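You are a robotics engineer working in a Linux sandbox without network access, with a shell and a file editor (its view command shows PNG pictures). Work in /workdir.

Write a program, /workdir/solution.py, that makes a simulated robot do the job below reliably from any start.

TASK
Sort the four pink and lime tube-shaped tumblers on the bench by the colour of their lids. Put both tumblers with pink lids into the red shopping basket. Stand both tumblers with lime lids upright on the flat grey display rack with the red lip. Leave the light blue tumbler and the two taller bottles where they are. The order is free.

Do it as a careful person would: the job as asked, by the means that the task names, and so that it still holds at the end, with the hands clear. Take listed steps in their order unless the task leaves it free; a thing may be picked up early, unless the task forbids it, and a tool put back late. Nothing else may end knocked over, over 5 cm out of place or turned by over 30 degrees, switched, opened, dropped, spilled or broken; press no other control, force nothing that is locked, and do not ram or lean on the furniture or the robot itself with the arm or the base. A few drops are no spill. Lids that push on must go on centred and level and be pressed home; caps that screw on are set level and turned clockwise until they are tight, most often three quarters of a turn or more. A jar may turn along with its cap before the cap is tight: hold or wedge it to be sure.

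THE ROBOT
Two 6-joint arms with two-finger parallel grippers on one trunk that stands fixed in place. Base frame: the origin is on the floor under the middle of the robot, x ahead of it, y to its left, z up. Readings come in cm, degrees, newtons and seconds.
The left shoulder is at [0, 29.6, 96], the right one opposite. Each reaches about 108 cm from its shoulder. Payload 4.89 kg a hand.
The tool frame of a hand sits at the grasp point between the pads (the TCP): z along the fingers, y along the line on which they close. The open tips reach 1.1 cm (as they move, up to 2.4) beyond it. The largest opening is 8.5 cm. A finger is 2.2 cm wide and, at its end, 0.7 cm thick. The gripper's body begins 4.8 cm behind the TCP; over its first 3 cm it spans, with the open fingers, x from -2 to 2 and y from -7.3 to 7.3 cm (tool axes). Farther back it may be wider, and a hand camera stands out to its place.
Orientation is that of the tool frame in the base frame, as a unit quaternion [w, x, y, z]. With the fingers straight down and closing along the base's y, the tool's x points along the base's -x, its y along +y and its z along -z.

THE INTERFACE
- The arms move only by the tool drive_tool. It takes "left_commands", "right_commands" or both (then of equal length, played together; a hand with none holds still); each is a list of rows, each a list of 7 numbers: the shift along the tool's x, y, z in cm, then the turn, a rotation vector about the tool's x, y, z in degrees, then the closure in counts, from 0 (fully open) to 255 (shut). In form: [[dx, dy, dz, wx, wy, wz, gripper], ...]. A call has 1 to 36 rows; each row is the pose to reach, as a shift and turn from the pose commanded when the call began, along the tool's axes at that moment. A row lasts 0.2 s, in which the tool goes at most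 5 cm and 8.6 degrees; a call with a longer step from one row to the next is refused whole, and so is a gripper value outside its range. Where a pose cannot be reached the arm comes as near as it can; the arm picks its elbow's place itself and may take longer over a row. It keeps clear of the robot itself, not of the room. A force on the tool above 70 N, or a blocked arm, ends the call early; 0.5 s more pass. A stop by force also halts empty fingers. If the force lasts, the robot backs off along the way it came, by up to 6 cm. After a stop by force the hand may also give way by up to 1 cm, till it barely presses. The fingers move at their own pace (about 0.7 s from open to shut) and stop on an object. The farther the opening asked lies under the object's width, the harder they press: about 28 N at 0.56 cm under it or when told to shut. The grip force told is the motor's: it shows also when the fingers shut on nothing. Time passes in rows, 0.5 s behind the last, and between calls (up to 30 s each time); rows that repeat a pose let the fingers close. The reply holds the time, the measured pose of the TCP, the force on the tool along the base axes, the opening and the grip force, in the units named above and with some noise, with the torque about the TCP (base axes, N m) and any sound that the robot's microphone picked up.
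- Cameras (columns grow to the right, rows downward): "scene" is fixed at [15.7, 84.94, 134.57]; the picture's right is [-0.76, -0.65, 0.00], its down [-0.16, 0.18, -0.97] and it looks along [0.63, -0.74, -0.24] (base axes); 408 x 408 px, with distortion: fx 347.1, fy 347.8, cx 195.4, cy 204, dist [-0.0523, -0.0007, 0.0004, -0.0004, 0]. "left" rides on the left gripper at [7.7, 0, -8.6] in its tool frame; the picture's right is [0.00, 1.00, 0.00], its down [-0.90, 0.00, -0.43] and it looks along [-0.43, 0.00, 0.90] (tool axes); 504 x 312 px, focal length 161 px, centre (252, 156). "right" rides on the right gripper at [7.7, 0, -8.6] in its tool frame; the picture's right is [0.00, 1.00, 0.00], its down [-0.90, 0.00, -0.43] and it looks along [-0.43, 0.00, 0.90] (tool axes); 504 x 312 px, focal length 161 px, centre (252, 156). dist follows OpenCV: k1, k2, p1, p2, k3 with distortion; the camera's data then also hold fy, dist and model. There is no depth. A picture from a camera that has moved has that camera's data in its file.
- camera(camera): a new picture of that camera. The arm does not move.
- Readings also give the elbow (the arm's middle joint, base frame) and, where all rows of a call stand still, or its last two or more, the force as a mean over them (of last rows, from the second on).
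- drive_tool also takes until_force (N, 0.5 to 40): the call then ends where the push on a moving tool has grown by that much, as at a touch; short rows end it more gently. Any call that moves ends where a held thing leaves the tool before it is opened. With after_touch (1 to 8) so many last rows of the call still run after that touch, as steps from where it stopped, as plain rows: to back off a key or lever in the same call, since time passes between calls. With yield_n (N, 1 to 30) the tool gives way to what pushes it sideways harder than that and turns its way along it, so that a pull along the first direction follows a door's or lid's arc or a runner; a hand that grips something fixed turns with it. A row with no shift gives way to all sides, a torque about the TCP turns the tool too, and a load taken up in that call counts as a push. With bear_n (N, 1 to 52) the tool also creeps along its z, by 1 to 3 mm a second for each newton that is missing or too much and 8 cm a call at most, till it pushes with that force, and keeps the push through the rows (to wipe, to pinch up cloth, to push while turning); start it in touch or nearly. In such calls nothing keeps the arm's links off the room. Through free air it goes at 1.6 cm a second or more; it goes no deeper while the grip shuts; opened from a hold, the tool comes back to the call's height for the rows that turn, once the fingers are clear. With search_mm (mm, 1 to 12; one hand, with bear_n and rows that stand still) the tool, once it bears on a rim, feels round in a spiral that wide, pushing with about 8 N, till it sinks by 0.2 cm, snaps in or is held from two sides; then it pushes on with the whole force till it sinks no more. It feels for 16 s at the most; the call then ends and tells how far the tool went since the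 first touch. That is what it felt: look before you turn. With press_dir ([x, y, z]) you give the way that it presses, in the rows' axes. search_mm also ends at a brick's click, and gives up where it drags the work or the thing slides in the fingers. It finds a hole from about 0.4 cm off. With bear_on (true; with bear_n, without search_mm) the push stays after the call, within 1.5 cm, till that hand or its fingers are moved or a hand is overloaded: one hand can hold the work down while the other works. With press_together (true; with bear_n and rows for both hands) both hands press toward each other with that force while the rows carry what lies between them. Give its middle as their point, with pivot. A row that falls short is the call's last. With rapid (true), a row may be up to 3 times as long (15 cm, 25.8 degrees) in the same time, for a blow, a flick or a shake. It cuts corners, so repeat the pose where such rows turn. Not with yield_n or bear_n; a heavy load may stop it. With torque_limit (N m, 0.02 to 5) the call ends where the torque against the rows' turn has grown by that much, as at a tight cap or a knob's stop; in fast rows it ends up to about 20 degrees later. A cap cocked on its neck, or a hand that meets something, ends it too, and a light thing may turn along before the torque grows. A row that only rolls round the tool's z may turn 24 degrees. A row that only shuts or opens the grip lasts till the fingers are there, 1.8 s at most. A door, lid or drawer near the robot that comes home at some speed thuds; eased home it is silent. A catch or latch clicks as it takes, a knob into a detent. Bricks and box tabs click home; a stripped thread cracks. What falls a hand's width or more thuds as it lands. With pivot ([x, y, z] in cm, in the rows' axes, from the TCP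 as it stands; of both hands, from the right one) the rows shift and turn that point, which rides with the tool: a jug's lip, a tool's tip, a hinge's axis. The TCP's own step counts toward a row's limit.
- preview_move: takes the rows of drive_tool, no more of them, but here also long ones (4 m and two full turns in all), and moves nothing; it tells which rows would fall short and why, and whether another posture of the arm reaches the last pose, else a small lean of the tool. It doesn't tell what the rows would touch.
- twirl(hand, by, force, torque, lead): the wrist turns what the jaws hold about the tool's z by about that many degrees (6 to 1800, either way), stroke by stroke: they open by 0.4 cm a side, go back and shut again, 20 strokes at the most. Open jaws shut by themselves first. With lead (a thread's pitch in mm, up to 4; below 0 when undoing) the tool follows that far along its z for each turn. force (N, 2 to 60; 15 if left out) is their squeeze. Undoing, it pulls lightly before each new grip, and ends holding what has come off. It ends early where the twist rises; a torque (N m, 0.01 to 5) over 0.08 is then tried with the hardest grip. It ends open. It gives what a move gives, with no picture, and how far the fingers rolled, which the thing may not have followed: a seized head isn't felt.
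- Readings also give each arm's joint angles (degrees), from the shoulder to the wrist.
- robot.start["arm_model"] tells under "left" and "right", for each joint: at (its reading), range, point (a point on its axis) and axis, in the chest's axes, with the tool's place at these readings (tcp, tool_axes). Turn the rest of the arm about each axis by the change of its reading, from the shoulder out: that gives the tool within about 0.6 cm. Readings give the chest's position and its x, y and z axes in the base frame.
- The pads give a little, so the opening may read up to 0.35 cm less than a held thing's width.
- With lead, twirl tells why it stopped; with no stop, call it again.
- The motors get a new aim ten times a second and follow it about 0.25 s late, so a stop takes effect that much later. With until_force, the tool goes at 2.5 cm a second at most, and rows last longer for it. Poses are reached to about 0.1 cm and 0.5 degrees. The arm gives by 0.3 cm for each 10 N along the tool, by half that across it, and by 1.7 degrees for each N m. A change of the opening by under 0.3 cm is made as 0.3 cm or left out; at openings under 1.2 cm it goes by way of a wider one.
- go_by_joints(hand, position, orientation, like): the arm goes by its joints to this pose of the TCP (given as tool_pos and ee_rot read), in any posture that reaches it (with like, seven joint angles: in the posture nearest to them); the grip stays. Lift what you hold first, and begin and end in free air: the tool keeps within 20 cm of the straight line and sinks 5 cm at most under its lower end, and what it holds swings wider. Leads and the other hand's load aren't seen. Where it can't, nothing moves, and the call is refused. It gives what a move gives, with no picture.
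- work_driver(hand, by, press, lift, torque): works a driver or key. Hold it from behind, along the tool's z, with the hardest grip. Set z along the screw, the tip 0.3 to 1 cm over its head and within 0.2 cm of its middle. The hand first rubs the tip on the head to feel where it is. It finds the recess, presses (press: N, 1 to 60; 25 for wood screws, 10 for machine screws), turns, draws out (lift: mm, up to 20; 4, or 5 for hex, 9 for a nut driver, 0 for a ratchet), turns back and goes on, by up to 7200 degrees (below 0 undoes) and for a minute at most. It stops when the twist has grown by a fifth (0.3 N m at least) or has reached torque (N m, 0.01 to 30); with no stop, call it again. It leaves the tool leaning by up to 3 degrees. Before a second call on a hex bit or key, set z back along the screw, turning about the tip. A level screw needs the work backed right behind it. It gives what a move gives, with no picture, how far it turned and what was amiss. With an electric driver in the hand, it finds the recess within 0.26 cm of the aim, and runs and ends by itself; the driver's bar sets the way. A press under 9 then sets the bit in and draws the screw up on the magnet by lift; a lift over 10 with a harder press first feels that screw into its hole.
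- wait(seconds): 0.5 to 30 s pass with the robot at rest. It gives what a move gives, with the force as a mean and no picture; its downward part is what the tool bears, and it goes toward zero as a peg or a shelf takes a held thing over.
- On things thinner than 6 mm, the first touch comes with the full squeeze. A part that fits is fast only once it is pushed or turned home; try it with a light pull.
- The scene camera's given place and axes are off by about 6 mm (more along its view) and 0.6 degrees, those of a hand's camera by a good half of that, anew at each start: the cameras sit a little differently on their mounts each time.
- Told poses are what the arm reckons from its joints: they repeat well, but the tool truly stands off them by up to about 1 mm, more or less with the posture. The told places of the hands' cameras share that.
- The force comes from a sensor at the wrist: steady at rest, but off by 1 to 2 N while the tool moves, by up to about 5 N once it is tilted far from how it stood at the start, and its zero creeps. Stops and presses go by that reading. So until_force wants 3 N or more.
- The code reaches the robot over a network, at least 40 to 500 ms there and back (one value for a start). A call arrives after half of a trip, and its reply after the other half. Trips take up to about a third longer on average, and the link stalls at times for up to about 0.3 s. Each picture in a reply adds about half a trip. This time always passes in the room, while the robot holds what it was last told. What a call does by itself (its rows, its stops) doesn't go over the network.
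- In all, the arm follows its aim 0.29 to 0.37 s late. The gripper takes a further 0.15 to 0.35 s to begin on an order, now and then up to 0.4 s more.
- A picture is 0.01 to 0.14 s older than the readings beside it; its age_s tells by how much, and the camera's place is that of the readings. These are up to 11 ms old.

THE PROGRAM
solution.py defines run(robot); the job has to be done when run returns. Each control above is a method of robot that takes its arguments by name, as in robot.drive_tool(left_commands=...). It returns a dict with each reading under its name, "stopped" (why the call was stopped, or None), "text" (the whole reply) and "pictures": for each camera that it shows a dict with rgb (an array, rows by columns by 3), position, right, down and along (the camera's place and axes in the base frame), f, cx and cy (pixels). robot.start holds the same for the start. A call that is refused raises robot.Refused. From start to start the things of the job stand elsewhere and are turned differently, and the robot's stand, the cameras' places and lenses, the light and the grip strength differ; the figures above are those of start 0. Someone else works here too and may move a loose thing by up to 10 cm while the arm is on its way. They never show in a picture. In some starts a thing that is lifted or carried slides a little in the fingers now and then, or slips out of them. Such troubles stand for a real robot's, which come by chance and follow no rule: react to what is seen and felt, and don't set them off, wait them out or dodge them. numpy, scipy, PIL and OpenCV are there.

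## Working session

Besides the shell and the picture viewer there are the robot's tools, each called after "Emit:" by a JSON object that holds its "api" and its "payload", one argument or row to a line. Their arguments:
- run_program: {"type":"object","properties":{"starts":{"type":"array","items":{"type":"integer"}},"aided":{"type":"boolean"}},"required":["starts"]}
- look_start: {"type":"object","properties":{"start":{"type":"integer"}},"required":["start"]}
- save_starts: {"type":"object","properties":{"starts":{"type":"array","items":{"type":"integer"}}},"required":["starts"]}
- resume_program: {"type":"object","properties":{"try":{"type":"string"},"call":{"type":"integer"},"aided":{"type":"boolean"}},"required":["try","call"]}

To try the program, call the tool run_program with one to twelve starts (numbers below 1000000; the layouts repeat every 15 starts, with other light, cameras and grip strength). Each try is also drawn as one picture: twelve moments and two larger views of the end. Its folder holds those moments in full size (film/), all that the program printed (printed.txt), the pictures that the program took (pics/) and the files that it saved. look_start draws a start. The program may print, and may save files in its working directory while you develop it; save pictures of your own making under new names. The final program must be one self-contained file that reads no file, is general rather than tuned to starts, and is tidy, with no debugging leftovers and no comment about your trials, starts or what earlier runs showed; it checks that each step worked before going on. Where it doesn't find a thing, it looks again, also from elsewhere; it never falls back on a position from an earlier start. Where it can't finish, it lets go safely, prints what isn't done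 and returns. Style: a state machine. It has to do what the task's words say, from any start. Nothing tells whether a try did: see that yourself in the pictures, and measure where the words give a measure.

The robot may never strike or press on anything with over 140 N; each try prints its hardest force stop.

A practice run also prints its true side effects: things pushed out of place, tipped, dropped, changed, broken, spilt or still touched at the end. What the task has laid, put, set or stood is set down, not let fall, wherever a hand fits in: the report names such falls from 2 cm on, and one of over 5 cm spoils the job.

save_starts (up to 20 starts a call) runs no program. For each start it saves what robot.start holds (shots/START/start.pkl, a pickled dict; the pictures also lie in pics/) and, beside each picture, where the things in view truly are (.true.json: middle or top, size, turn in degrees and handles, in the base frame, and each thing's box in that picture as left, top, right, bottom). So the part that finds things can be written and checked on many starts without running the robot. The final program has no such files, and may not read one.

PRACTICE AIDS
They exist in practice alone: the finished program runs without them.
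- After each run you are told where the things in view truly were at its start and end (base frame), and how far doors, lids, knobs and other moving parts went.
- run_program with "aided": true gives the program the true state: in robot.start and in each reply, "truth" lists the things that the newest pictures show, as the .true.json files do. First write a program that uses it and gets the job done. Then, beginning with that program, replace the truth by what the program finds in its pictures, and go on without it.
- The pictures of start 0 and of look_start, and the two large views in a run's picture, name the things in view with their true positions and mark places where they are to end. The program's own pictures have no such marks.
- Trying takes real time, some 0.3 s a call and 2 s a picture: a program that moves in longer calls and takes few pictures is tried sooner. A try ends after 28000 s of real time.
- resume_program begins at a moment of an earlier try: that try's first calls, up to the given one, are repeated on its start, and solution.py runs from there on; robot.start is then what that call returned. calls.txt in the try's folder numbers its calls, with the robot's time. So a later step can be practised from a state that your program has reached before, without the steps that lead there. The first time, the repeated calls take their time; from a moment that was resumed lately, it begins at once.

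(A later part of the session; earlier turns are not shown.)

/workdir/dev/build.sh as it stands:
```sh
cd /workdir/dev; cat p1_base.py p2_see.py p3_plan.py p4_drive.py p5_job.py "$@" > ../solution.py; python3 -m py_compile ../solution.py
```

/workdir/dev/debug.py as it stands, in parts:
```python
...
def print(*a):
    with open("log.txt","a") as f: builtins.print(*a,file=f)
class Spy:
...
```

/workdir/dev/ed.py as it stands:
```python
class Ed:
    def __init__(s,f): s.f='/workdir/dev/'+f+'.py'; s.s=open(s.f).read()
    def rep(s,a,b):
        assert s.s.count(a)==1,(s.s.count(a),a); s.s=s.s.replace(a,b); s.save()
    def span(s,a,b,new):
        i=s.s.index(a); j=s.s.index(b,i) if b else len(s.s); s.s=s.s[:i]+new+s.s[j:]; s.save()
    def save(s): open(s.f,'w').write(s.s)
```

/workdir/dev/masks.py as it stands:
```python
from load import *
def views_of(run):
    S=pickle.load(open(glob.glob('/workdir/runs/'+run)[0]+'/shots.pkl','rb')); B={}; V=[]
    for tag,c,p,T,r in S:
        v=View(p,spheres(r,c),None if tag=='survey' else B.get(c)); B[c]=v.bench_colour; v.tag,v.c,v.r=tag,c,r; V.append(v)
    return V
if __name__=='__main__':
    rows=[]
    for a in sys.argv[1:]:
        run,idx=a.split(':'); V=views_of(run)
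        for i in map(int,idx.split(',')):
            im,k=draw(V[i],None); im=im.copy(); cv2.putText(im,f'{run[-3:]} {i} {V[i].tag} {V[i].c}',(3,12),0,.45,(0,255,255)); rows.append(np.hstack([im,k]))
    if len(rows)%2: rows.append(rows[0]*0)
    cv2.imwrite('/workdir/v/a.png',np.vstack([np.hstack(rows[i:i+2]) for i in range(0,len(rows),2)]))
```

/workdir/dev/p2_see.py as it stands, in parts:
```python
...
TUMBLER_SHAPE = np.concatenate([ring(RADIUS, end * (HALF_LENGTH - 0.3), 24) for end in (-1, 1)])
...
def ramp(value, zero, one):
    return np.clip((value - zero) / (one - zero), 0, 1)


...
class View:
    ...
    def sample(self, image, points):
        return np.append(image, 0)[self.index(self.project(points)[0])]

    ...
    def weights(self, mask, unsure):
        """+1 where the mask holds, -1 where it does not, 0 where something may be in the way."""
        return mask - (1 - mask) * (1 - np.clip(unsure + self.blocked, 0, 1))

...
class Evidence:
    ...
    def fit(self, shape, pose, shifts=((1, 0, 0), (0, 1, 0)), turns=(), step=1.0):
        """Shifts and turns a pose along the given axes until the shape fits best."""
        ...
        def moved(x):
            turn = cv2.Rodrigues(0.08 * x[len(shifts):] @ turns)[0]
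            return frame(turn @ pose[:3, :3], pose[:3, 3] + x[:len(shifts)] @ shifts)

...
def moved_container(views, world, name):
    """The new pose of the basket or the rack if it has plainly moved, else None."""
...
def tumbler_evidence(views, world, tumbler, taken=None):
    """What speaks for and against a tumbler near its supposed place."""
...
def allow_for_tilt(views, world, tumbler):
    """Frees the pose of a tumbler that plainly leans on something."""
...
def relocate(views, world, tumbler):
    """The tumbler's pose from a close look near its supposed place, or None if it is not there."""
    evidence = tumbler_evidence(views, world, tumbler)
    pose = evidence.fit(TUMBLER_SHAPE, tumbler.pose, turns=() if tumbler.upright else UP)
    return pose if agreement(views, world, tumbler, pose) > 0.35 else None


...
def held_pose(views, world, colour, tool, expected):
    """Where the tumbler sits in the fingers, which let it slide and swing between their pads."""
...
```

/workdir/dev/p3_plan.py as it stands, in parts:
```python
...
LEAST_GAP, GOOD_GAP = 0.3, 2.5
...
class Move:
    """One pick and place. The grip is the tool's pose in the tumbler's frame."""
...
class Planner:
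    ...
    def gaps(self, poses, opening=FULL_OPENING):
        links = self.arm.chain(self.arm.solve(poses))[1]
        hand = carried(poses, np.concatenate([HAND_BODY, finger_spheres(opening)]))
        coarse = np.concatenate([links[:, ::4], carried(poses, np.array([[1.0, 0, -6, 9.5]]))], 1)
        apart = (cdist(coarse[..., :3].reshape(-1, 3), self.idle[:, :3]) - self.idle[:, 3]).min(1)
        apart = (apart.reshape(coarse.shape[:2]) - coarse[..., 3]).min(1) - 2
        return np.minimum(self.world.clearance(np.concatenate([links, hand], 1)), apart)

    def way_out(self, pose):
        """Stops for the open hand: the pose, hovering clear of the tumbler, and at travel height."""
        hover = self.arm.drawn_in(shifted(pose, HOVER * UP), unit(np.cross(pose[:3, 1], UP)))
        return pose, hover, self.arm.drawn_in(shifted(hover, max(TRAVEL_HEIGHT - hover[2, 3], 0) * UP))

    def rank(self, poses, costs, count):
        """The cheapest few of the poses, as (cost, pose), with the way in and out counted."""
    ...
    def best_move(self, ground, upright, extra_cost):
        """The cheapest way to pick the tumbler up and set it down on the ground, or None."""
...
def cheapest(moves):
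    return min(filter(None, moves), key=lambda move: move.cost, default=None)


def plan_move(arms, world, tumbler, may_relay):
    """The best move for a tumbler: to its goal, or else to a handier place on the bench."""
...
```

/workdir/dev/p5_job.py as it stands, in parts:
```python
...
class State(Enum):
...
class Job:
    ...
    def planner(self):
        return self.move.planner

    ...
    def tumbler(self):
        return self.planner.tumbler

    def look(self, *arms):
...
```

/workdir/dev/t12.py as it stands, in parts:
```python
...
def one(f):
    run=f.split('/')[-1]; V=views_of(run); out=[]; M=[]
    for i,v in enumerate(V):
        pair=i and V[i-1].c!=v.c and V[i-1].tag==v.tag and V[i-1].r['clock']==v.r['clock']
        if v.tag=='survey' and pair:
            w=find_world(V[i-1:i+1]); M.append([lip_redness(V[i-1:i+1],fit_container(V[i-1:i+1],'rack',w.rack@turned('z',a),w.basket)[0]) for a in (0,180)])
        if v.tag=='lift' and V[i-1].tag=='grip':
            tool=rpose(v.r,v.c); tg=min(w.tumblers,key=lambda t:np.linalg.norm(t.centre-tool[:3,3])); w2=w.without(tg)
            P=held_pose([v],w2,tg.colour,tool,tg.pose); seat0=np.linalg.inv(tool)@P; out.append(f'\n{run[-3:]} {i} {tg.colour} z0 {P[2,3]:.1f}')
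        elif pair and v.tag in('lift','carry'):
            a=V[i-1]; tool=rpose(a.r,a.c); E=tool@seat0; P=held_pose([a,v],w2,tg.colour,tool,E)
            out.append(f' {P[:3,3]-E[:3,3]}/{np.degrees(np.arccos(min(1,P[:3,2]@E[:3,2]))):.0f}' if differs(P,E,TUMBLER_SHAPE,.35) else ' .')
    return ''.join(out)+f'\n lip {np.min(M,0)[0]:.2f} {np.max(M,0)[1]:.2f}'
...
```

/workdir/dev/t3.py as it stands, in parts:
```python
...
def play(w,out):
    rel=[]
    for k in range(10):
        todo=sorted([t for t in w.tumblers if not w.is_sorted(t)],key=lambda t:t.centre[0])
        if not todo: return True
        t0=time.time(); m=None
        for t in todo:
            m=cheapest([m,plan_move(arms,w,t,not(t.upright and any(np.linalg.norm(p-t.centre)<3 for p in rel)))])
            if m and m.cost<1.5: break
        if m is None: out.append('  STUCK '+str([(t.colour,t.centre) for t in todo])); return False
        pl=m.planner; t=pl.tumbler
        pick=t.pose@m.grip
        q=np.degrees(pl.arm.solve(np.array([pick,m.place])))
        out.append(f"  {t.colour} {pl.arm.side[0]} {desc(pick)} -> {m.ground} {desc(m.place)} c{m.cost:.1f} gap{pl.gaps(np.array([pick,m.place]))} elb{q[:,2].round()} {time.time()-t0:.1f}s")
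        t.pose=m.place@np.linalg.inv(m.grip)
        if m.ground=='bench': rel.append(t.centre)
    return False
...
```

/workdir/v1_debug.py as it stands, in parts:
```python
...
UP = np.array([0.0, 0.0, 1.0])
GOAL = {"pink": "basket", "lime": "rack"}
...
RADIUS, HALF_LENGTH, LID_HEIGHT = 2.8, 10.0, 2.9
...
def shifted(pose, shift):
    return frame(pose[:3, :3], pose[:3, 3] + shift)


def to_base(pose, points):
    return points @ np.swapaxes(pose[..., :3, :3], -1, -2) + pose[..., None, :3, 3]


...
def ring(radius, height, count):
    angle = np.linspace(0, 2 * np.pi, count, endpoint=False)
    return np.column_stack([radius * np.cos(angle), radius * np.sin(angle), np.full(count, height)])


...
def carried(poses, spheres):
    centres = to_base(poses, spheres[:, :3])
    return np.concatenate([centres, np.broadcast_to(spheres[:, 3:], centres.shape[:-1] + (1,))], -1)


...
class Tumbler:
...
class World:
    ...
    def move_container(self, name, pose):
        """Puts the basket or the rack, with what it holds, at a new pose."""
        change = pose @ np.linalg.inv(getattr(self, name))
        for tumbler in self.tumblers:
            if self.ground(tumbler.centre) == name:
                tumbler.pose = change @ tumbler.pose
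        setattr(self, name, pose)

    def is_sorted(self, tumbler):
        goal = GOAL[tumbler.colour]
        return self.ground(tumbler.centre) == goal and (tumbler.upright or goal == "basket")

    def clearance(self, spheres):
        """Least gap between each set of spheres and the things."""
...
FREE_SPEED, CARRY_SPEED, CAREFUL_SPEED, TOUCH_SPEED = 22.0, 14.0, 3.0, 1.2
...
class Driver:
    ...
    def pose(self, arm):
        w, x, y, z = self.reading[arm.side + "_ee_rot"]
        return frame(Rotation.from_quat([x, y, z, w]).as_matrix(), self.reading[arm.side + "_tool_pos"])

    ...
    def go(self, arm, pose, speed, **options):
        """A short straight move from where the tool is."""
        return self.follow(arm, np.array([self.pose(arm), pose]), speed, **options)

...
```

```bash
cd /workdir/dev; python3 - <<'E'
from ed import Ed
e=Ed('p1_base')
e.rep('''    colour: str
    pose: np.ndarray

''','''    colour: str
    pose: np.ndarray
    lid: str = None

    def __post_init__(self):
        self.lid = self.lid or self.colour

''')
e.rep("goal = GOAL[tumbler.colour]","goal = GOAL[tumbler.lid]")
e=Ed('p2_see')
e.rep('''        unsure = others + sum(view.masks[name] for name in (*GOAL, "glare") if name != tumbler.colour)
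''','''        own = np.maximum(view.masks[tumbler.colour], view.masks[tumbler.lid])
        unsure = others + sum(view.masks[name] for name in (*GOAL, "glare")) - own
''')
e.rep("view.weights(view.masks[tumbler.colour] * (1 - 0.9 * others), unsure)","view.weights(own * (1 - 0.9 * others), unsure)")
e.rep('''def find_world(views):''','''def lid_colour(views, tumbler):
    """The colour of a standing tumbler's lid; that of its body unless the top plainly shows another."""
    top = to_base(tumbler.pose, ring(1.2, HALF_LENGTH - 0.5, 8))
    return max(GOAL, key=lambda colour: np.mean([view.sample(view.masks[colour], top) for view in views])
               + 0.6 * (colour == tumbler.colour))


def find_world(views):''')
e.rep('''        allow_for_tilt(views, world, tumbler)
''','''        allow_for_tilt(views, world, tumbler)
        if tumbler.upright:
            tumbler.lid = lid_colour(views, tumbler)
''')
e=Ed('p3_plan')
e.span('''    """One pick and place.''','''def gap_cost''','''    """One pick and place: the tool's pose in the tumbler's frame, and the tumbler's pose at the end."""
    planner: "Planner"
    grip: np.ndarray
    rest: np.ndarray
    ground: str
    cost: float

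    @property
    def pick(self):
        return self.planner.tumbler.pose @ self.grip

    @property
    def place(self):
        return self.rest @ self.grip

    @property
    def upright(self):
        return self.rest[2, 2] > 0.5


''')
e.rep("def best_move(self, ground, upright, extra_cost):","def best_move(self, ground, upright, extra_cost, failed_picks):")
e.rep('''            picks = self.rank(picks, grip_cost + extra_cost + 3 * abs(picks[:, 2, 1]), 3)
''','''            failures = sum((abs(picks - failed) < (0.3, 0.3, 0.3, 4)).all((1, 2)) for failed in failed_picks)
            picks = self.rank(picks, grip_cost + extra_cost + 3 * abs(picks[:, 2, 1]) + 3 * failures, 3)
''')
e.rep("best = Move(self, held, place, ground, upright, pick_cost + cost)","best = Move(self, held, place @ np.linalg.inv(held), ground, pick_cost + cost)")
e.rep("Move(self, grip, place, ground, upright, cost)","Move(self, grip, place @ np.linalg.inv(grip), ground, cost)")
e.rep("def plan_move(arms, world, tumbler, may_relay):","def plan_move(arms, world, tumbler, may_relay, failed_picks):")
e.rep("goal = GOAL[tumbler.colour]","goal = GOAL[tumbler.lid]")
e.rep("p.best_move(ground, upright, extra_cost)","p.best_move(ground, upright, extra_cost, failed_picks)")
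e.rep("(0.3, 38, 4.7, 0.8)","(0.3, 38, 4.4, 0.8)")
e.rep("(0.9, 30, 3.9, 0.8), (1.8, 20, 3.1, 0.5)","(0.9, 30, 3.7, 0.8), (1.8, 20, 3.0, 0.5)")
e=Ed('p5_job')
e.rep("        self.relay_poses = []\n","        self.relay_poses = []\n        self.failed_picks = []\n")
e.rep("            self.move = cheapest([self.move, plan_move(self.arms, self.world, tumbler, may_relay)])",
"""            move = plan_move(self.arms, self.world, tumbler, may_relay, self.failed_picks)
            self.move = cheapest([self.move, move])""")
e.rep("self.planner.way_out(self.tumbler.pose @ self.move.grip)","self.planner.way_out(self.move.pick)")
e.span('''        if not self.driver.go(self.arm, self.tumbler.pose @ self.move.grip''','''        pose = relocate(self.look(self.arm)''',
'''        self.failed_picks.append(self.move.pick)
        if not self.straddle():
            print("The open hand met something; looking again.")
            return State.LET_GO
''')
e.rep("            self.driver.go(self.arm, pose @ self.move.grip, CAREFUL_SPEED, until_force=6)\n","            self.straddle()\n")
e.rep('''            return State.LET_GO
        return State.LIFT
''','''            return State.LET_GO
        self.failed_picks.pop()
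        return State.LIFT
''')
e.span('''            rest = self.move.place @ np.linalg.inv(self.move.grip)''','''        return State.LET_GO''','''            self.relay_poses.append(self.move.rest)
            self.fallen_poses += [] if self.move.upright else [self.move.rest]
''')
e.rep("        place = self.tumbler.pose @ self.move.grip\n","        place = self.move.pick\n")
e.rep("t.colour == colour and self.world.is_sorted(t)","t.lid == colour and self.world.is_sorted(t)")
e.rep('{colour} tumblers seen {where}','tumblers with {colour} lids seen {where}')
e.rep('''    def touch_down(self, place):''','''    def straddle(self):
        """Brings the open fingers round the tumbler, and grips higher if the hand touches a little early."""
        pick = self.move.pick
        if self.driver.go(self.arm, pick, CAREFUL_SPEED, until_force=5):
            return True
        short = self.driver.pose(self.arm)[2, 3] - pick[2, 3]
        if short > (1.2 if self.tumbler.upright else 0.5):
            return False
        self.move.grip = np.linalg.inv(self.tumbler.pose) @ shifted(pick, (short + 0.3) * UP)
        return self.driver.go(self.arm, self.move.pick, CAREFUL_SPEED)

    def touch_down(self, place):''')
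e.rep("            self.seat, self.move.grip = seat, np.linalg.inv(seat)\n","            self.seat, self.move.grip = seat, self.move.grip @ self.seat @ np.linalg.inv(seat)\n")
e.span('''            world = self.planner.world
            pose, share''','''                changed = True''','''            pose = moved_container(views, self.planner.world, name)
            if pose is not None:
                print(f"The {name} has moved.")
                self.planner.world.move_container(name, pose)
''')
e.rep('''        expected = tool @ np.linalg.inv(self.move.grip)
        return np.linalg.inv(tool) @ held_pose(views, self.planner.world, self.tumbler.colour, tool, expected)''',
'''        expected = replace(self.tumbler, pose=tool @ np.linalg.inv(self.move.grip))
        return np.linalg.inv(tool) @ held_pose(views, self.planner.world, expected, tool)''')
e=Ed('p2_see')
e.rep("def held_pose(views, world, colour, tool, expected):","def held_pose(views, world, tumbler, tool):")
e.rep("tumbler_evidence(views, world, Tumbler(colour, expected))","tumbler_evidence(views, world, tumbler)")
e.rep(".fit(TUMBLER_SHAPE, expected, tool",".fit(TUMBLER_SHAPE, tumbler.pose, tool")
E
sed -i 's/held_pose(\[v\],w2,tg.colour,tool,tg.pose)/held_pose([v],w2,tg,tool)/; s/held_pose(\[a,v\],w2,tg.colour,tool,E)/held_pose([a,v],w2,replace(tg,pose=E),tool)/' t12.py
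sed -i 's/for p in rel)))\])/for p in rel)),[])])/' t3.py
cat > /workdir/dev/ev.sh <<'E'
cd /workdir; for d in runs/$1*; do echo "== $d"; grep -v -E "^[0-9]|^Done" $d/log.txt | cut -c1-150 | uniq -c | head -${2:-12}; done
E
sh build.sh debug.py
```

```text
(no output)
```

Emit:
{"api": "run_program", "payload": {
  "starts": [130,132,133,134,135,136,137,138,139,140,141,142]
}}

```text
start 130: the program ran to its end; ended at 220 s after 110 calls; force stops 0; side effects: none; picture: runs/010_start130/film.png
truly, at the start (base frame, cm): travel tumbler middle [72.3, -0.7, 89.7], turned 147.0 degrees; shopping basket middle [97.0, -26.0, 91.5], turned 90.0 degrees; travel tumbler middle [90.8, 1.1, 89.7], turned 14.0 degrees; lime travel tumbler middle [72.4, 33.7, 89.7], turned -97.0 degrees; counter display stand middle [107.0, 28.0, 83.6], turned -90.0 degrees; lime travel tumbler middle [74.6, 12.7, 89.7], turned 131.0 degrees; tumbler lid middle [72.3, -0.7, 98.5], turned 147.0 degrees
truly, at the end (base frame, cm): travel tumbler middle [97.0, -18.3, 90.1], turned 148.0 degrees; shopping basket middle [97.0, -26.0, 91.5], turned 90.0 degrees; travel tumbler middle [97.1, -31.2, 90.1], turned 44.0 degrees; lime travel tumbler middle [108.4, 34.3, 91.9], turned -107.0 degrees; counter display stand middle [107.0, 28.0, 83.6], turned -90.0 degrees; lime travel tumbler middle [103.4, 23.5, 91.9], turned 142.0 degrees
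truly, parts that move: print key slides from 0 (shut) to 2 (open) mm: -0 at the start, -0 to -0 on the way, -0 at the end; label roll lid turns from 0 (shut) to 105 (open) degrees: -0 at the start, -0 to -0 on the way, -0 at the end; shopping basket right handle turns from 90 (shut) to -12 (open) degrees: 90 at the start, 90 to 90 on the way, 90 at the end; shopping basket left handle turns from 90 (shut) to -12 (open) degrees: 90 at the start, 90 to 90 on the way, 90 at the end

start 132: the program ran to its end; ended at 232 s after 130 calls; force stops 0; side effects: none; picture: runs/010_start132/film.png
truly, at the start (base frame, cm): travel tumbler middle [84.1, 3.4, 89.7], turned -2.0 degrees; shopping basket middle [92.0, -26.0, 91.5], turned 90.0 degrees; travel tumbler middle [101.0, 2.3, 89.7], turned 63.0 degrees; lime travel tumbler middle [76.5, 34.6, 89.7], turned 177.0 degrees; counter display stand middle [102.0, 28.0, 83.6], turned -90.0 degrees; lime travel tumbler middle [79.2, 15.3, 89.7], turned -92.0 degrees; tumbler lid middle [76.5, 34.6, 98.5], turned 177.0 degrees; tumbler lid middle [79.2, 15.3, 98.5], turned -92.0 degrees
truly, at the end (base frame, cm): travel tumbler middle [92.2, -19.0, 90.1], turned 56.0 degrees; shopping basket middle [92.0, -26.0, 91.5], turned 90.0 degrees; travel tumbler middle [92.0, -31.9, 90.1], turned 76.0 degrees; lime travel tumbler middle [98.0, 16.9, 91.9], turned 161.0 degrees; counter display stand middle [102.0, 28.0, 83.6], turned -90.0 degrees; lime travel tumbler middle [103.1, 38.4, 91.9], turned -75.0 degrees; shopping basket left handle middle [91.9, -42.2, 103.4], turned to 90.0 degrees (shut 90.0, open -12.0); shopping basket right handle middle [91.9, -9.8, 103.4], turned to 90.0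 degrees (shut 90.0, open -12.0); tumbler lid middle [92.0, -31.9, 98.9], turned 76.0 degrees; tumbler lid middle [92.2, -19.0, 98.9], turned 56.0 degrees
truly, parts that move: shopping basket left handle turns from 90 (shut) to -12 (open) degrees: 90 at the start, 90 to 90 on the way, 90 at the end; shopping basket right handle turns from 90 (shut) to -12 (open) degrees: 90 at the start, 90 to 90 on the way, 90 at the end; print key slides from 0 (shut) to 2 (open) mm: -0 at the start, -0 to -0 on the way, -0 at the end; label roll lid turns from 0 (shut) to 105 (open) degrees: -0 at the start, -0 to -0 on the way, -0 at the end

start 133: the program ran to its end; ended at 203 s after 111 calls; force stops 0; side effects: none; picture: runs/010_start133/film.png
truly, at the start (base frame, cm): travel tumbler middle [85.0, 0.7, 89.7], turned -171.0 degrees; shopping basket middle [92.0, -31.0, 91.5], turned 90.0 degrees; travel tumbler middle [90.0, -7.0, 89.7], turned 0.0 degrees; lime travel tumbler middle [82.5, 33.4, 89.7], turned -53.0 degrees; counter display stand middle [104.1, 17.5, 83.6], turned -88.0 degrees; lime travel tumbler middle [84.0, 12.3, 89.7], turned -28.0 degrees
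truly, at the end (base frame, cm): travel tumbler middle [92.2, -23.4, 90.1], turned -131.0 degrees; shopping basket middle [92.0, -31.0, 91.5], turned 90.0 degrees; travel tumbler middle [95.3, -38.7, 90.1], turned 19.0 degrees; lime travel tumbler middle [101.1, 6.7, 91.9], turned -68.0 degrees; counter display stand middle [104.1, 17.5, 83.6], turned -88.0 degrees; lime travel tumbler middle [100.6, 23.7, 91.9], turned -19.0 degrees; shopping basket right handle middle [91.9, -14.8, 103.4], turned to 90.0 degrees (shut 90.0, open -12.0); tumbler lid middle [92.2, -23.4, 98.9], turned -131.0 degrees
truly, parts that move: shopping basket right handle turns from 90 (shut) to -12 (open) degrees: 90 at the start, 90 to 90 on the way, 90 at the end; print key slides from 0 (shut) to 2 (open) mm: -0 at the start, -0 to -0 on the way, -0 at the end; power key slides from 0 (shut) to 2 (open) mm: -0 at the start, -0 to -0 on the way, -0 at the end; shopping basket left handle turns from 90 (shut) to -12 (open) degrees: 90 at the start, 90 to 90 on the way, 90 at the end

start 134: the program ran to its end; ended at 171 s after 91 calls; force stops 0; side effects: none; picture: runs/010_start134/film.png
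truly, at the start (base frame, cm): travel tumbler middle [66.8, -8.7, 89.7], turned 29.0 degrees; shopping basket middle [92.0, -36.0, 91.5], turned 90.0 degrees; travel tumbler middle [85.1, -7.5, 89.7], turned 22.0 degrees; lime travel tumbler middle [80.4, 29.7, 89.7], turned -177.0 degrees; counter display stand middle [102.0, 18.0, 83.6], turned -90.0 degrees; lime travel tumbler middle [80.7, 6.3, 89.7], turned 74.0 degrees; tumbler lid middle [66.8, -8.7, 98.5], turned 29.0 degrees
truly, at the end (base frame, cm): travel tumbler middle [92.7, -28.5, 90.1], turned 34.0 degrees; shopping basket middle [92.0, -36.0, 91.5], turned 90.0 degrees; travel tumbler middle [92.5, -41.7, 90.1], turned 92.0 degrees; lime travel tumbler middle [98.5, 7.1, 91.9], turned 167.0 degrees; counter display stand middle [102.0, 18.0, 83.6], turned -90.0 degrees; lime travel tumbler middle [105.9, 24.3, 91.9], turned 88.0 degrees; shopping basket right handle middle [91.9, -19.8, 103.4], turned to 90.0 degrees (shut 90.0, open -12.0); tumbler lid middle [92.7, -28.5, 98.9], turned 34.0 degrees
truly, parts that move: shopping basket right handle turns from 90 (shut) to -12 (open) degrees: 90 at the start, 90 to 90 on the way, 90 at the end; print key slides from 0 (shut) to 2 (open) mm: -0 at the start, -0 to -0 on the way, -0 at the end; power key slides from 0 (shut) to 2 (open) mm: -0 at the start, -0 to -0 on the way, -0 at the end; label roll lid turns from 0 (shut) to 105 (open) degrees: -0 at the start, -0 to -0 on the way, -0 at the end; shopping basket left handle turns from 90 (shut) to -12 (open) degrees: 90 at the start, 90 to 90 on the way, 90 at the end

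start 135: the program ran to its end; ended at 246 s after 111 calls; force stops 0; side effects: none; picture: runs/010_start135/film.png
truly, at the start (base frame, cm): travel tumbler middle [78.1, -3.7, 89.7], turned 134.0 degrees; shopping basket middle [92.0, -31.0, 91.5], turned 90.0 degrees; travel tumbler middle [98.4, -2.5, 89.7], turned -98.0 degrees; lime travel tumbler middle [71.1, 13.8, 89.7], turned -5.0 degrees; counter display stand middle [102.0, 23.0, 83.6], turned -90.0 degrees; lime travel tumbler middle [65.9, 0.5, 89.7], turned -80.0 degrees; tumbler lid middle [65.9, 0.5, 98.5], turned -80.0 degrees
truly, at the end (base frame, cm): travel tumbler middle [92.1, -23.2, 90.1], turned -170.0 degrees; shopping basket middle [92.0, -31.0, 91.5], turned 90.0 degrees; travel tumbler middle [94.7, -38.9, 90.1], turned -134.0 degrees; lime travel tumbler middle [105.7, 25.2, 91.9], turned 5.0 degrees; counter display stand middle [102.0, 23.0, 83.6], turned -90.0 degrees; lime travel tumbler middle [98.5, 12.3, 91.9], turned -70.0 degrees; shopping basket right handle middle [91.9, -14.8, 103.4], turned to 90.0 degrees (shut 90.0, open -12.0); tumbler lid middle [92.1, -23.2, 98.9], turned -170.0 degrees
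truly, parts that move: shopping basket right handle turns from 90 (shut) to -12 (open) degrees: 90 at the start, 90 to 90 on the way, 90 at the end; print key slides from 0 (shut) to 2 (open) mm: -0 at the start, -0 to -0 on the way, -0 at the end; shopping basket left handle turns from 90 (shut) to -12 (open) degrees: 90 at the start, 90 to 90 on the way, 90 at the end

start 136: the program ran to its end; ended at 231 s after 109 calls; force stops 0; side effects: none; picture: runs/010_start136/film.png
truly, at the start (base frame, cm): travel tumbler middle [70.1, -3.8, 89.7], turned 161.0 degrees; shopping basket middle [92.0, -26.0, 91.5], turned 90.0 degrees; travel tumbler middle [91.5, 2.9, 89.7], turned 162.0 degrees; lime travel tumbler middle [77.5, 21.8, 89.7], turned -11.0 degrees; counter display stand middle [101.8, 33.7, 83.6], turned 100.0 degrees; lime travel tumbler middle [79.4, 5.2, 89.7], turned -86.0 degrees; tumbler lid middle [70.1, -3.8, 98.5], turned 161.0 degrees; tumbler lid middle [79.4, 5.2, 98.5], turned -86.0 degrees
truly, at the end (base frame, cm): travel tumbler middle [92.2, -18.5, 90.1], turned 167.0 degrees; shopping basket middle [92.0, -26.0, 91.5], turned 90.0 degrees; travel tumbler middle [92.4, -31.6, 90.1], turned 162.0 degrees; lime travel tumbler middle [104.9, 23.5, 91.9], turned -6.0 degrees; counter display stand middle [101.8, 33.7, 83.6], turned 100.0 degrees; lime travel tumbler middle [104.3, 40.7, 91.9], turned -61.0 degrees; shopping basket right handle middle [91.9, -9.8, 103.4], turned to 90.0 degrees (shut 90.0, open -12.0); shopping basket left handle middle [91.9, -42.2, 103.4], turned to 90.0 degrees (shut 90.0, open -12.0); tumbler lid middle [92.4, -31.6, 98.9], turned 162.0 degrees; tumbler lid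 middle [92.2, -18.5, 98.9], turned 167.0 degrees
truly, parts that move: shopping basket left handle turns from 90 (shut) to -12 (open) degrees: 90 at the start, 90 to 90 on the way, 90 at the end; shopping basket right handle turns from 90 (shut) to -12 (open) degrees: 90 at the start, 90 to 90 on the way, 90 at the end; print key slides from 0 (shut) to 2 (open) mm: -0 at the start, -0 to -0 on the way, -0 at the end; label roll lid turns from 0 (shut) to 105 (open) degrees: -0 at the start, -0 to -0 on the way, -0 at the end; power key slides from 0 (shut) to 2 (open) mm: -0 at the start, -0 to -0 on the way, -0 at the end

start 137: the program ran to its end; ended at 198 s after 91 calls; force stops 0; side effects: none; picture: runs/010_start137/film.png
truly, at the start (base frame, cm): travel tumbler middle [65.8, -8.1, 89.7], turned 72.0 degrees; shopping basket middle [92.0, -36.0, 91.5], turned 90.0 degrees; travel tumbler middle [86.1, -5.1, 89.7], turned -89.0 degrees; lime travel tumbler middle [67.0, 19.7, 89.7], turned 48.0 degrees; counter display stand middle [99.8, 20.9, 83.6], turned -89.0 degrees; lime travel tumbler middle [79.5, 7.9, 89.7], turned 84.0 degrees; tumbler lid middle [67.0, 19.7, 98.5], turned 48.0 degrees; tumbler lid middle [65.8, -8.1, 98.5], turned 72.0 degrees; tumbler lid middle [79.5, 7.9, 98.5], turned 84.0 degrees
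truly, at the end (base frame, cm): travel tumbler middle [92.1, -28.8, 90.1], turned 77.0 degrees; shopping basket middle [92.0, -36.0, 91.5], turned 90.0 degrees; travel tumbler middle [92.4, -41.7, 90.1], turned -44.0 degrees; lime travel tumbler middle [97.1, 10.1, 91.9], turned 42.0 degrees; counter display stand middle [99.8, 20.9, 83.6], turned -89.0 degrees; lime travel tumbler middle [104.6, 27.4, 91.9], turned 99.0 degrees; shopping basket right handle middle [91.9, -19.8, 103.4], turned to 90.0 degrees (shut 90.0, open -12.0); tumbler lid middle [92.1, -28.8, 98.9], turned 77.0 degrees
truly, parts that move: shopping basket right handle turns from 90 (shut) to -12 (open) degrees: 90 at the start, 90 to 90 on the way, 90 at the end; print key slides from 0 (shut) to 2 (open) mm: -0 at the start, -0 to -0 on the way, -0 at the end; label roll lid turns from 0 (shut) to 105 (open) degrees: -0 at the start, -0 to -0 on the way, -0 at the end; power key slides from 0 (shut) to 2 (open) mm: -0 at the start, -0 to -0 on the way, -0 at the end; shopping basket left handle turns from 90 (shut) to -12 (open) degrees: 90 at the start, 90 to 90 on the way, 90 at the end

start 138: the program ran to its end; ended at 178 s after 112 calls; force stops 0; side effects: none; picture: runs/010_start138/film.png
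truly, at the start (base frame, cm): travel tumbler middle [71.5, -22.2, 89.7], turned 24.0 degrees; shopping basket middle [92.0, -31.0, 91.5], turned 90.0 degrees; travel tumbler middle [90.0, -7.0, 89.7], turned 0.0 degrees; lime travel tumbler middle [78.0, 18.1, 89.7], turned -77.0 degrees; counter display stand middle [99.8, 28.5, 83.6], turned -81.0 degrees; lime travel tumbler middle [64.5, -4.2, 89.7], turned -161.0 degrees; tumbler lid middle [78.0, 18.1, 98.5], turned -77.0 degrees; tumbler lid middle [64.5, -4.2, 98.5], turned -161.0 degrees
truly, at the end (base frame, cm): travel tumbler middle [91.4, -24.8, 90.1], turned 40.0 degrees; shopping basket middle [92.0, -31.0, 91.5], turned 90.0 degrees; travel tumbler middle [94.5, -39.5, 90.1], turned 10.0 degrees; lime travel tumbler middle [103.2, 28.1, 91.9], turned -68.0 degrees; counter display stand middle [99.8, 28.5, 83.6], turned -81.0 degrees; lime travel tumbler middle [97.3, 16.6, 91.9], turned -145.0 degrees; shopping basket right handle middle [91.9, -14.8, 103.4], turned to 90.0 degrees (shut 90.0, open -12.0); tumbler lid middle [91.4, -24.8, 98.9], turned 40.0 degrees
truly, parts that move: shopping basket right handle turns from 90 (shut) to -12 (open) degrees: 90 at the start, 90 to 90 on the way, 90 at the end; print key slides from 0 (shut) to 2 (open) mm: -0 at the start, -0 to -0 on the way, -0 at the end; label roll lid turns from 0 (shut) to 105 (open) degrees: -0 at the start, -0 to -0 on the way, -0 at the end; shopping basket left handle turns from 90 (shut) to -12 (open) degrees: 90 at the start, 90 to 90 on the way, 90 at the end

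start 139: the program ran to its end; ended at 169 s after 91 calls; force stops 0; side effects: none; picture: runs/010_start139/film.png
truly, at the start (base frame, cm): travel tumbler middle [66.0, -10.1, 89.7], turned 70.0 degrees; shopping basket middle [92.0, -36.0, 91.5], turned 90.0 degrees; travel tumbler middle [85.6, -7.7, 89.7], turned 138.0 degrees; lime travel tumbler middle [83.4, 18.6, 89.7], turned -15.0 degrees; counter display stand middle [102.0, 18.0, 83.6], turned -90.0 degrees; lime travel tumbler middle [74.1, 5.3, 89.7], turned -52.0 degrees; tumbler lid middle [66.0, -10.1, 98.5], turned 70.0 degrees
truly, at the end (base frame, cm): travel tumbler middle [91.2, -28.7, 90.1], turned 76.0 degrees; shopping basket middle [92.0, -36.0, 91.5], turned 90.0 degrees; travel tumbler middle [91.3, -41.6, 90.1], turned -142.0 degrees; lime travel tumbler middle [105.4, 24.1, 91.9], turned -10.0 degrees; counter display stand middle [102.0, 18.0, 83.6], turned -90.0 degrees; lime travel tumbler middle [97.8, 7.0, 91.9], turned -47.0 degrees; shopping basket right handle middle [91.9, -19.8, 103.4], turned to 90.0 degrees (shut 90.0, open -12.0); tumbler lid middle [91.2, -28.7, 98.9], turned 76.0 degrees
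truly, parts that move: shopping basket right handle turns from 90 (shut) to -12 (open) degrees: 90 at the start, 90 to 90 on the way, 90 at the end; print key slides from 0 (shut) to 2 (open) mm: -0 at the start, -0 to -0 on the way, -0 at the end; label roll lid turns from 0 (shut) to 105 (open) degrees: -0 at the start, -0 to -0 on the way, -0 at the end; shopping basket left handle turns from 90 (shut) to -12 (open) degrees: 90 at the start, 90 to 90 on the way, 90 at the end

start 140: the program ran to its end; ended at 173 s after 106 calls; force stops 0; side effects: none; picture: runs/010_start140/film.png
truly, at the start (base frame, cm): travel tumbler middle [72.1, -1.6, 89.7], turned -27.0 degrees; shopping basket middle [85.4, -43.0, 91.5], turned -89.0 degrees; travel tumbler middle [90.3, -10.2, 89.7], turned -95.0 degrees; lime travel tumbler middle [65.0, 22.9, 89.7], turned 35.0 degrees; counter display stand middle [102.0, 23.0, 83.6], turned -90.0 degrees; lime travel tumbler middle [70.3, 7.8, 89.7], turned -128.0 degrees; tumbler lid middle [72.1, -1.6, 98.5], turned -27.0 degrees; tumbler lid middle [65.0, 22.9, 98.5], turned 35.0 degrees
truly, at the end (base frame, cm): travel tumbler middle [88.6, -36.0, 90.1], turned -62.0 degrees; shopping basket middle [85.4, -43.0, 91.5], turned -89.0 degrees; travel tumbler middle [85.7, -49.1, 90.1], turned -92.0 degrees; lime travel tumbler middle [98.5, 11.9, 91.9], turned 25.0 degrees; counter display stand middle [102.0, 23.0, 83.6], turned -90.0 degrees; lime travel tumbler middle [98.6, 24.6, 91.9], turned -129.0 degrees; shopping basket left handle middle [85.3, -26.8, 103.4], turned to 90.0 degrees (shut 90.0, open -12.0); tumbler lid middle [88.6, -36.0, 98.9], turned -62.0 degrees
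truly, parts that move: shopping basket left handle turns from 90 (shut) to -12 (open) degrees: 90 at the start, 90 to 90 on the way, 90 at the end; print key slides from 0 (shut) to 2 (open) mm: -0 at the start, -0 to -0 on the way, -0 at the end; shopping basket right handle turns from 90 (shut) to -12 (open) degrees: 90 at the start, 90 to 90 on the way, 90 at the end

start 141: the program ran to its end; ended at 202 s after 109 calls; force stops 0; side effects: none; picture: runs/010_start141/film.png
truly, at the start (base frame, cm): travel tumbler middle [73.1, 1.1, 89.7], turned -13.0 degrees; shopping basket middle [92.0, -26.0, 91.5], turned 90.0 degrees; travel tumbler middle [95.4, 0.9, 89.7], turned 169.0 degrees; lime travel tumbler middle [80.9, 30.3, 89.7], turned 178.0 degrees; counter display stand middle [102.0, 28.0, 83.6], turned -90.0 degrees; lime travel tumbler middle [75.4, 15.7, 89.7], turned 170.0 degrees
truly, at the end (base frame, cm): travel tumbler middle [92.0, -18.2, 90.1], turned 32.0 degrees; shopping basket middle [92.0, -26.0, 91.5], turned 90.0 degrees; travel tumbler middle [92.3, -31.6, 90.1], turned -161.0 degrees; lime travel tumbler middle [98.4, 23.6, 91.9], turned 173.0 degrees; counter display stand middle [102.0, 28.0, 83.6], turned -90.0 degrees; lime travel tumbler middle [106.3, 34.3, 91.9], turned -180.0 degrees; shopping basket left handle middle [91.9, -42.2, 103.4], turned to 90.0 degrees (shut 90.0, open -12.0); shopping basket right handle middle [91.9, -9.8, 103.4], turned to 90.0 degrees (shut 90.0, open -12.0); tumbler lid middle [92.3, -31.6, 98.9], turned -161.0 degrees; tumbler lid middle [92.0, -18.2, 98.9], turned 32.0 degrees
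truly, parts that move: shopping basket left handle turns from 90 (shut) to -12 (open) degrees: 90 at the start, 90 to 90 on the way, 90 at the end; shopping basket right handle turns from 90 (shut) to -12 (open) degrees: 90 at the start, 90 to 90 on the way, 90 at the end; print key slides from 0 (shut) to 2 (open) mm: -0 at the start, -0 to -0 on the way, -0 at the end; label roll lid turns from 0 (shut) to 105 (open) degrees: -0 at the start, -0 to -0 on the way, -0 at the end

start 142: the program ran to its end; ended at 260 s after 111 calls; force stops 0; side effects: none; picture: runs/010_start142/film.png
truly, at the start (base frame, cm): travel tumbler middle [83.2, -2.5, 89.7], turned -25.0 degrees; shopping basket middle [90.5, -27.1, 91.5], turned -180.0 degrees; travel tumbler middle [94.3, -4.8, 89.7], turned 8.0 degrees; lime travel tumbler middle [69.3, 22.3, 89.7], turned -112.0 degrees; counter display stand middle [107.0, 23.0, 83.6], turned -90.0 degrees; lime travel tumbler middle [86.8, 9.5, 89.7], turned 117.0 degrees
truly, at the end (base frame, cm): travel tumbler middle [98.4, -27.2, 90.1], turned 50.0 degrees; shopping basket middle [90.5, -27.1, 91.5], turned -180.0 degrees; travel tumbler middle [85.5, -27.1, 90.1], turned -32.0 degrees; lime travel tumbler middle [107.5, 28.8, 91.9], turned -107.0 degrees; counter display stand middle [107.0, 23.0, 83.6], turned -90.0 degrees; lime travel tumbler middle [102.4, 11.8, 91.9], turned 115.0 degrees; shopping basket right handle middle [74.3, -27.2, 103.4], turned to 90.0 degrees (shut 90.0, open -12.0); tumbler lid middle [85.5, -27.1, 98.9], turned -32.0 degrees
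truly, parts that move: shopping basket right handle turns from 90 (shut) to -12 (open) degrees: 90 at the start, 90 to 90 on the way, 90 at the end; print key slides from 0 (shut) to 2 (open) mm: -0 at the start, -0 to -0 on the way, -0 at the end; shopping basket left handle turns from 90 (shut) to -12 (open) degrees: 90 at the start, 90 to 90 on the way, 90 at the end
```

```bash
sh /workdir/dev/ev.sh 010
```

```text
== runs/010_start130
      1    STOP stopped in row 19 (right hand): the force on the tool changed by as much as was asked; the commanded pose now 
== runs/010_start132
      2 The tumbler slid in the fingers.
      1    STOP stopped in row 4 (left hand): the force on the tool changed by as much as was asked; the commanded pose now li
== runs/010_start133
== runs/010_start134
== runs/010_start135
== runs/010_start136
== runs/010_start137
== runs/010_start138
      1 The tumbler slid in the fingers.
== runs/010_start139
== runs/010_start140
      2 The tumbler slid in the fingers.
      1 The hold has become too short; taking a new one.
      1    STOP stopped in row 7 (right hand): the force on the tool changed by as much as was asked; the commanded pose now l
== runs/010_start141
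== runs/010_start142
```

```bash
cd /workdir; for s in 132 138 140; do echo == $s; grep -B2 -A3 -E "slid|STOP" runs/010_start$s/log.txt | cut -c1-150; done; grep -h -i -o -E "sound[^\n]{0,80}" -r runs/010_start140/calls.txt | sort | uniq -c | head; cp solution.py v2_debug.py
```

```text
== 132
95.9 #24 grip>LIFT (0.0s) [83.   3.4 95.6] w5.59 F[-0.1, 0.4, 0.4]
98.2 #25 lift>CARRY (0.2s) [83.   3.4 98.4] w5.59 F[0.6, 0.9, -3.2] seat[-2.8  0.5  5.1]
The tumbler slid in the fingers.
114.9 #28 carry>CARRY (0.4s) [ 91.1 -19.4 120.2] w5.45 F[-0.5, 0.9, -1.3] seat[-2.3  0.4  5.5]
118.2 #32 carry>SET_DOWN (0.1s) [ 91.2 -19.2  99.2] w5.45 F[-0.2, 0.5, -1.7] seat[-2.3  0.4  5.5]
123.9 #34 set_down>LET_GO (0.0s) [ 91.3 -19.3  96.3] w5.45 F[0.2, 0.3, 0.6]
--
137.2 #36 approach>GRIP (0.1s) [100.6   2.3 104.6] w8.52 F[2.7, -0.4, 1.4] at[100.6   2.2  90. ]
145.3 #38 grip>LIFT (0.0s) [100.1   2.7  94.5] w5.57 F[2.7, -0.5, 1.6]
The tumbler slid in the fingers.
148.5 #39 lift>PUT_BACK (0.6s) [100.1   2.7  97.3] w5.47 F[2.8, -1.0, 0.7] seat[-4.3  0.2  5.6]
   STOP stopped in row 4 (left hand): the force on the tool changed by as much as was asked; the commanded pose now li
150.8 #42 put_back>LET_GO (0.1s) [100.    2.6  97.3] w5.47 F[3.4, -1.5, 1.6]
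155.6 #42 let_go>SURVEY (0.0s) [ 98.7   3.3 114. ] w8.52 F[3.2, -0.8, 1.1]
158.9 #42 survey>PLAN (0.6s) l[103.2  38.4  92.2] p[ 92.2 -19.6  90.4] l[98.  16.7 92.2] p[100.7   1.5  90. ] B[ 91.7 -26.6] R[101.3  27.4]
== 138
83.4 #24 grip>LIFT (0.0s) [ 70.7 -23.2  95.7] w5.37 F[-1.4, -1.0, 0.7]
85.6 #25 lift>CARRY (0.2s) [ 70.7 -23.2  98.4] w5.37 F[-1.1, -1.2, -1.7] seat[-2.6  0.7  5.4]
The tumbler slid in the fingers.
91.6 #28 carry>CARRY (0.3s) [ 91.1 -24.7 123.5] w5.31 F[-1.0, -1.0, -1.8] seat[-2.8  0.6  6.3]
94.8 #32 carry>SET_DOWN (0.1s) [ 91.  -25.   99.9] w5.31 F[-1.5, -1.5, -1.8] seat[-2.8  0.6  6.3]
99.9 #34 set_down>LET_GO (0.0s) [ 90.9 -25.   97. ] w5.31 F[-1.1, -0.6, 0.8]
== 140
41.5 #12 approach>GRIP (0.1s) [ 69.9   7.8 104.4] w8.53 F[-0.5, 0.0, 0.8] at[70.4  7.8 90. ]
49.0 #14 grip>LIFT (0.0s) [69.8  8.1 94.4] w5.59 F[-0.6, 0.0, 1.0]
The tumbler slid in the fingers.
51.2 #15 lift>CARRY (0.3s) [69.8  8.1 97.2] w5.56 F[-0.3, -0.3, -1.3] seat[-3.5  0.   4.6]
55.7 #18 carry>SET_DOWN (0.1s) [ 97.9  24.8 103.9] w5.48 F[-1.1, 0.0, -0.9] seat[-3.5  0.   4.6]
61.2 #20 set_down>LET_GO (0.0s) [98.  24.9 98.2] w5.4 F[-0.8, 0.1, 1.3]
--
75.2 #22 approach>GRIP (0.1s) [ 71.7  -2.4 105.6] w8.53 F[0.7, 0.0, 0.2] at[72.2 -2.  90. ]
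82.9 #24 grip>LIFT (0.0s) [71.5 -2.5 95.7] w5.32 F[0.0, 0.1, 2.5]
The tumbler slid in the fingers.
The hold has become too short; taking a new one.
85.1 #25 lift>PUT_BACK (0.3s) [71.6 -2.6 98.4] w5.43 F[0.9, 0.7, -2.2] seat[-3.2  0.3  6. ]
   STOP stopped in row 7 (right hand): the force on the tool changed by as much as was asked; the commanded pose now l
89.0 #28 put_back>LET_GO (0.1s) [71.6 -2.8 96.7] w5.43 F[0.5, 0.4, 0.8]
93.5 #28 let_go>SURVEY (0.0s) [ 71.6  -2.8 114. ] w8.53 F[0.7, 0.3, 0.3]
96.2 #28 survey>PLAN (0.6s) l[98.9 24.6 92.2] p[ 90.5 -10.7  90. ] l[98.9 11.6 92.2] p[72.8 -2.6 90. ] B[ 85.6 -43.8] R[102.2  22.5]
```

```bash
cd /workdir/dev; python3 - <<'E'
from ed import Ed
e=Ed('p3_plan')
e.rep('''            gap = min(self.gaps(path, 2 * RADIUS).min() + 0.5, self.world.clearance(carried(path, load)).min())
''','''            gaps = np.minimum(self.gaps(path, 2 * RADIUS) + 0.5, self.world.clearance(carried(path, load)))
            leaving = ramp(np.linalg.norm(path[:, :3, 3] - start[:3, 3], axis=1), 4, 0)
            gap = (gaps + leaving * max(GOOD_GAP - gaps[0], 0)).min()
''')
E
cat > exp_drop.py <<'E'

_drive=Spy.drive_tool
def drive(s,**k):
    if not hasattr(s,'rng'):
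        s.rng=np.random.default_rng(int(abs(s.start['left_tool_pos'][0])*100)); s.when=set(s.rng.choice(6,1)); s.n=0
    if s.state=='carry':
        key=[x for x in k if x.endswith('commands')][0]; rows=k[key]
        if s.n in s.when:
            i=int(s.rng.uniform(0,.6)*len(rows)); rows+= [list(rows[-1]) for _ in range(max(0,min(36,i+8)-len(rows)))]
            for r in rows[i:i+3]: r[6]=50
            print('   INJECTED DROP',s.n,i,len(rows))
        s.n+=1
    return _drive(s,**k)
Spy.drive_tool=drive
E
sh build.sh debug.py exp_drop.py
```

```text
(no output)
```

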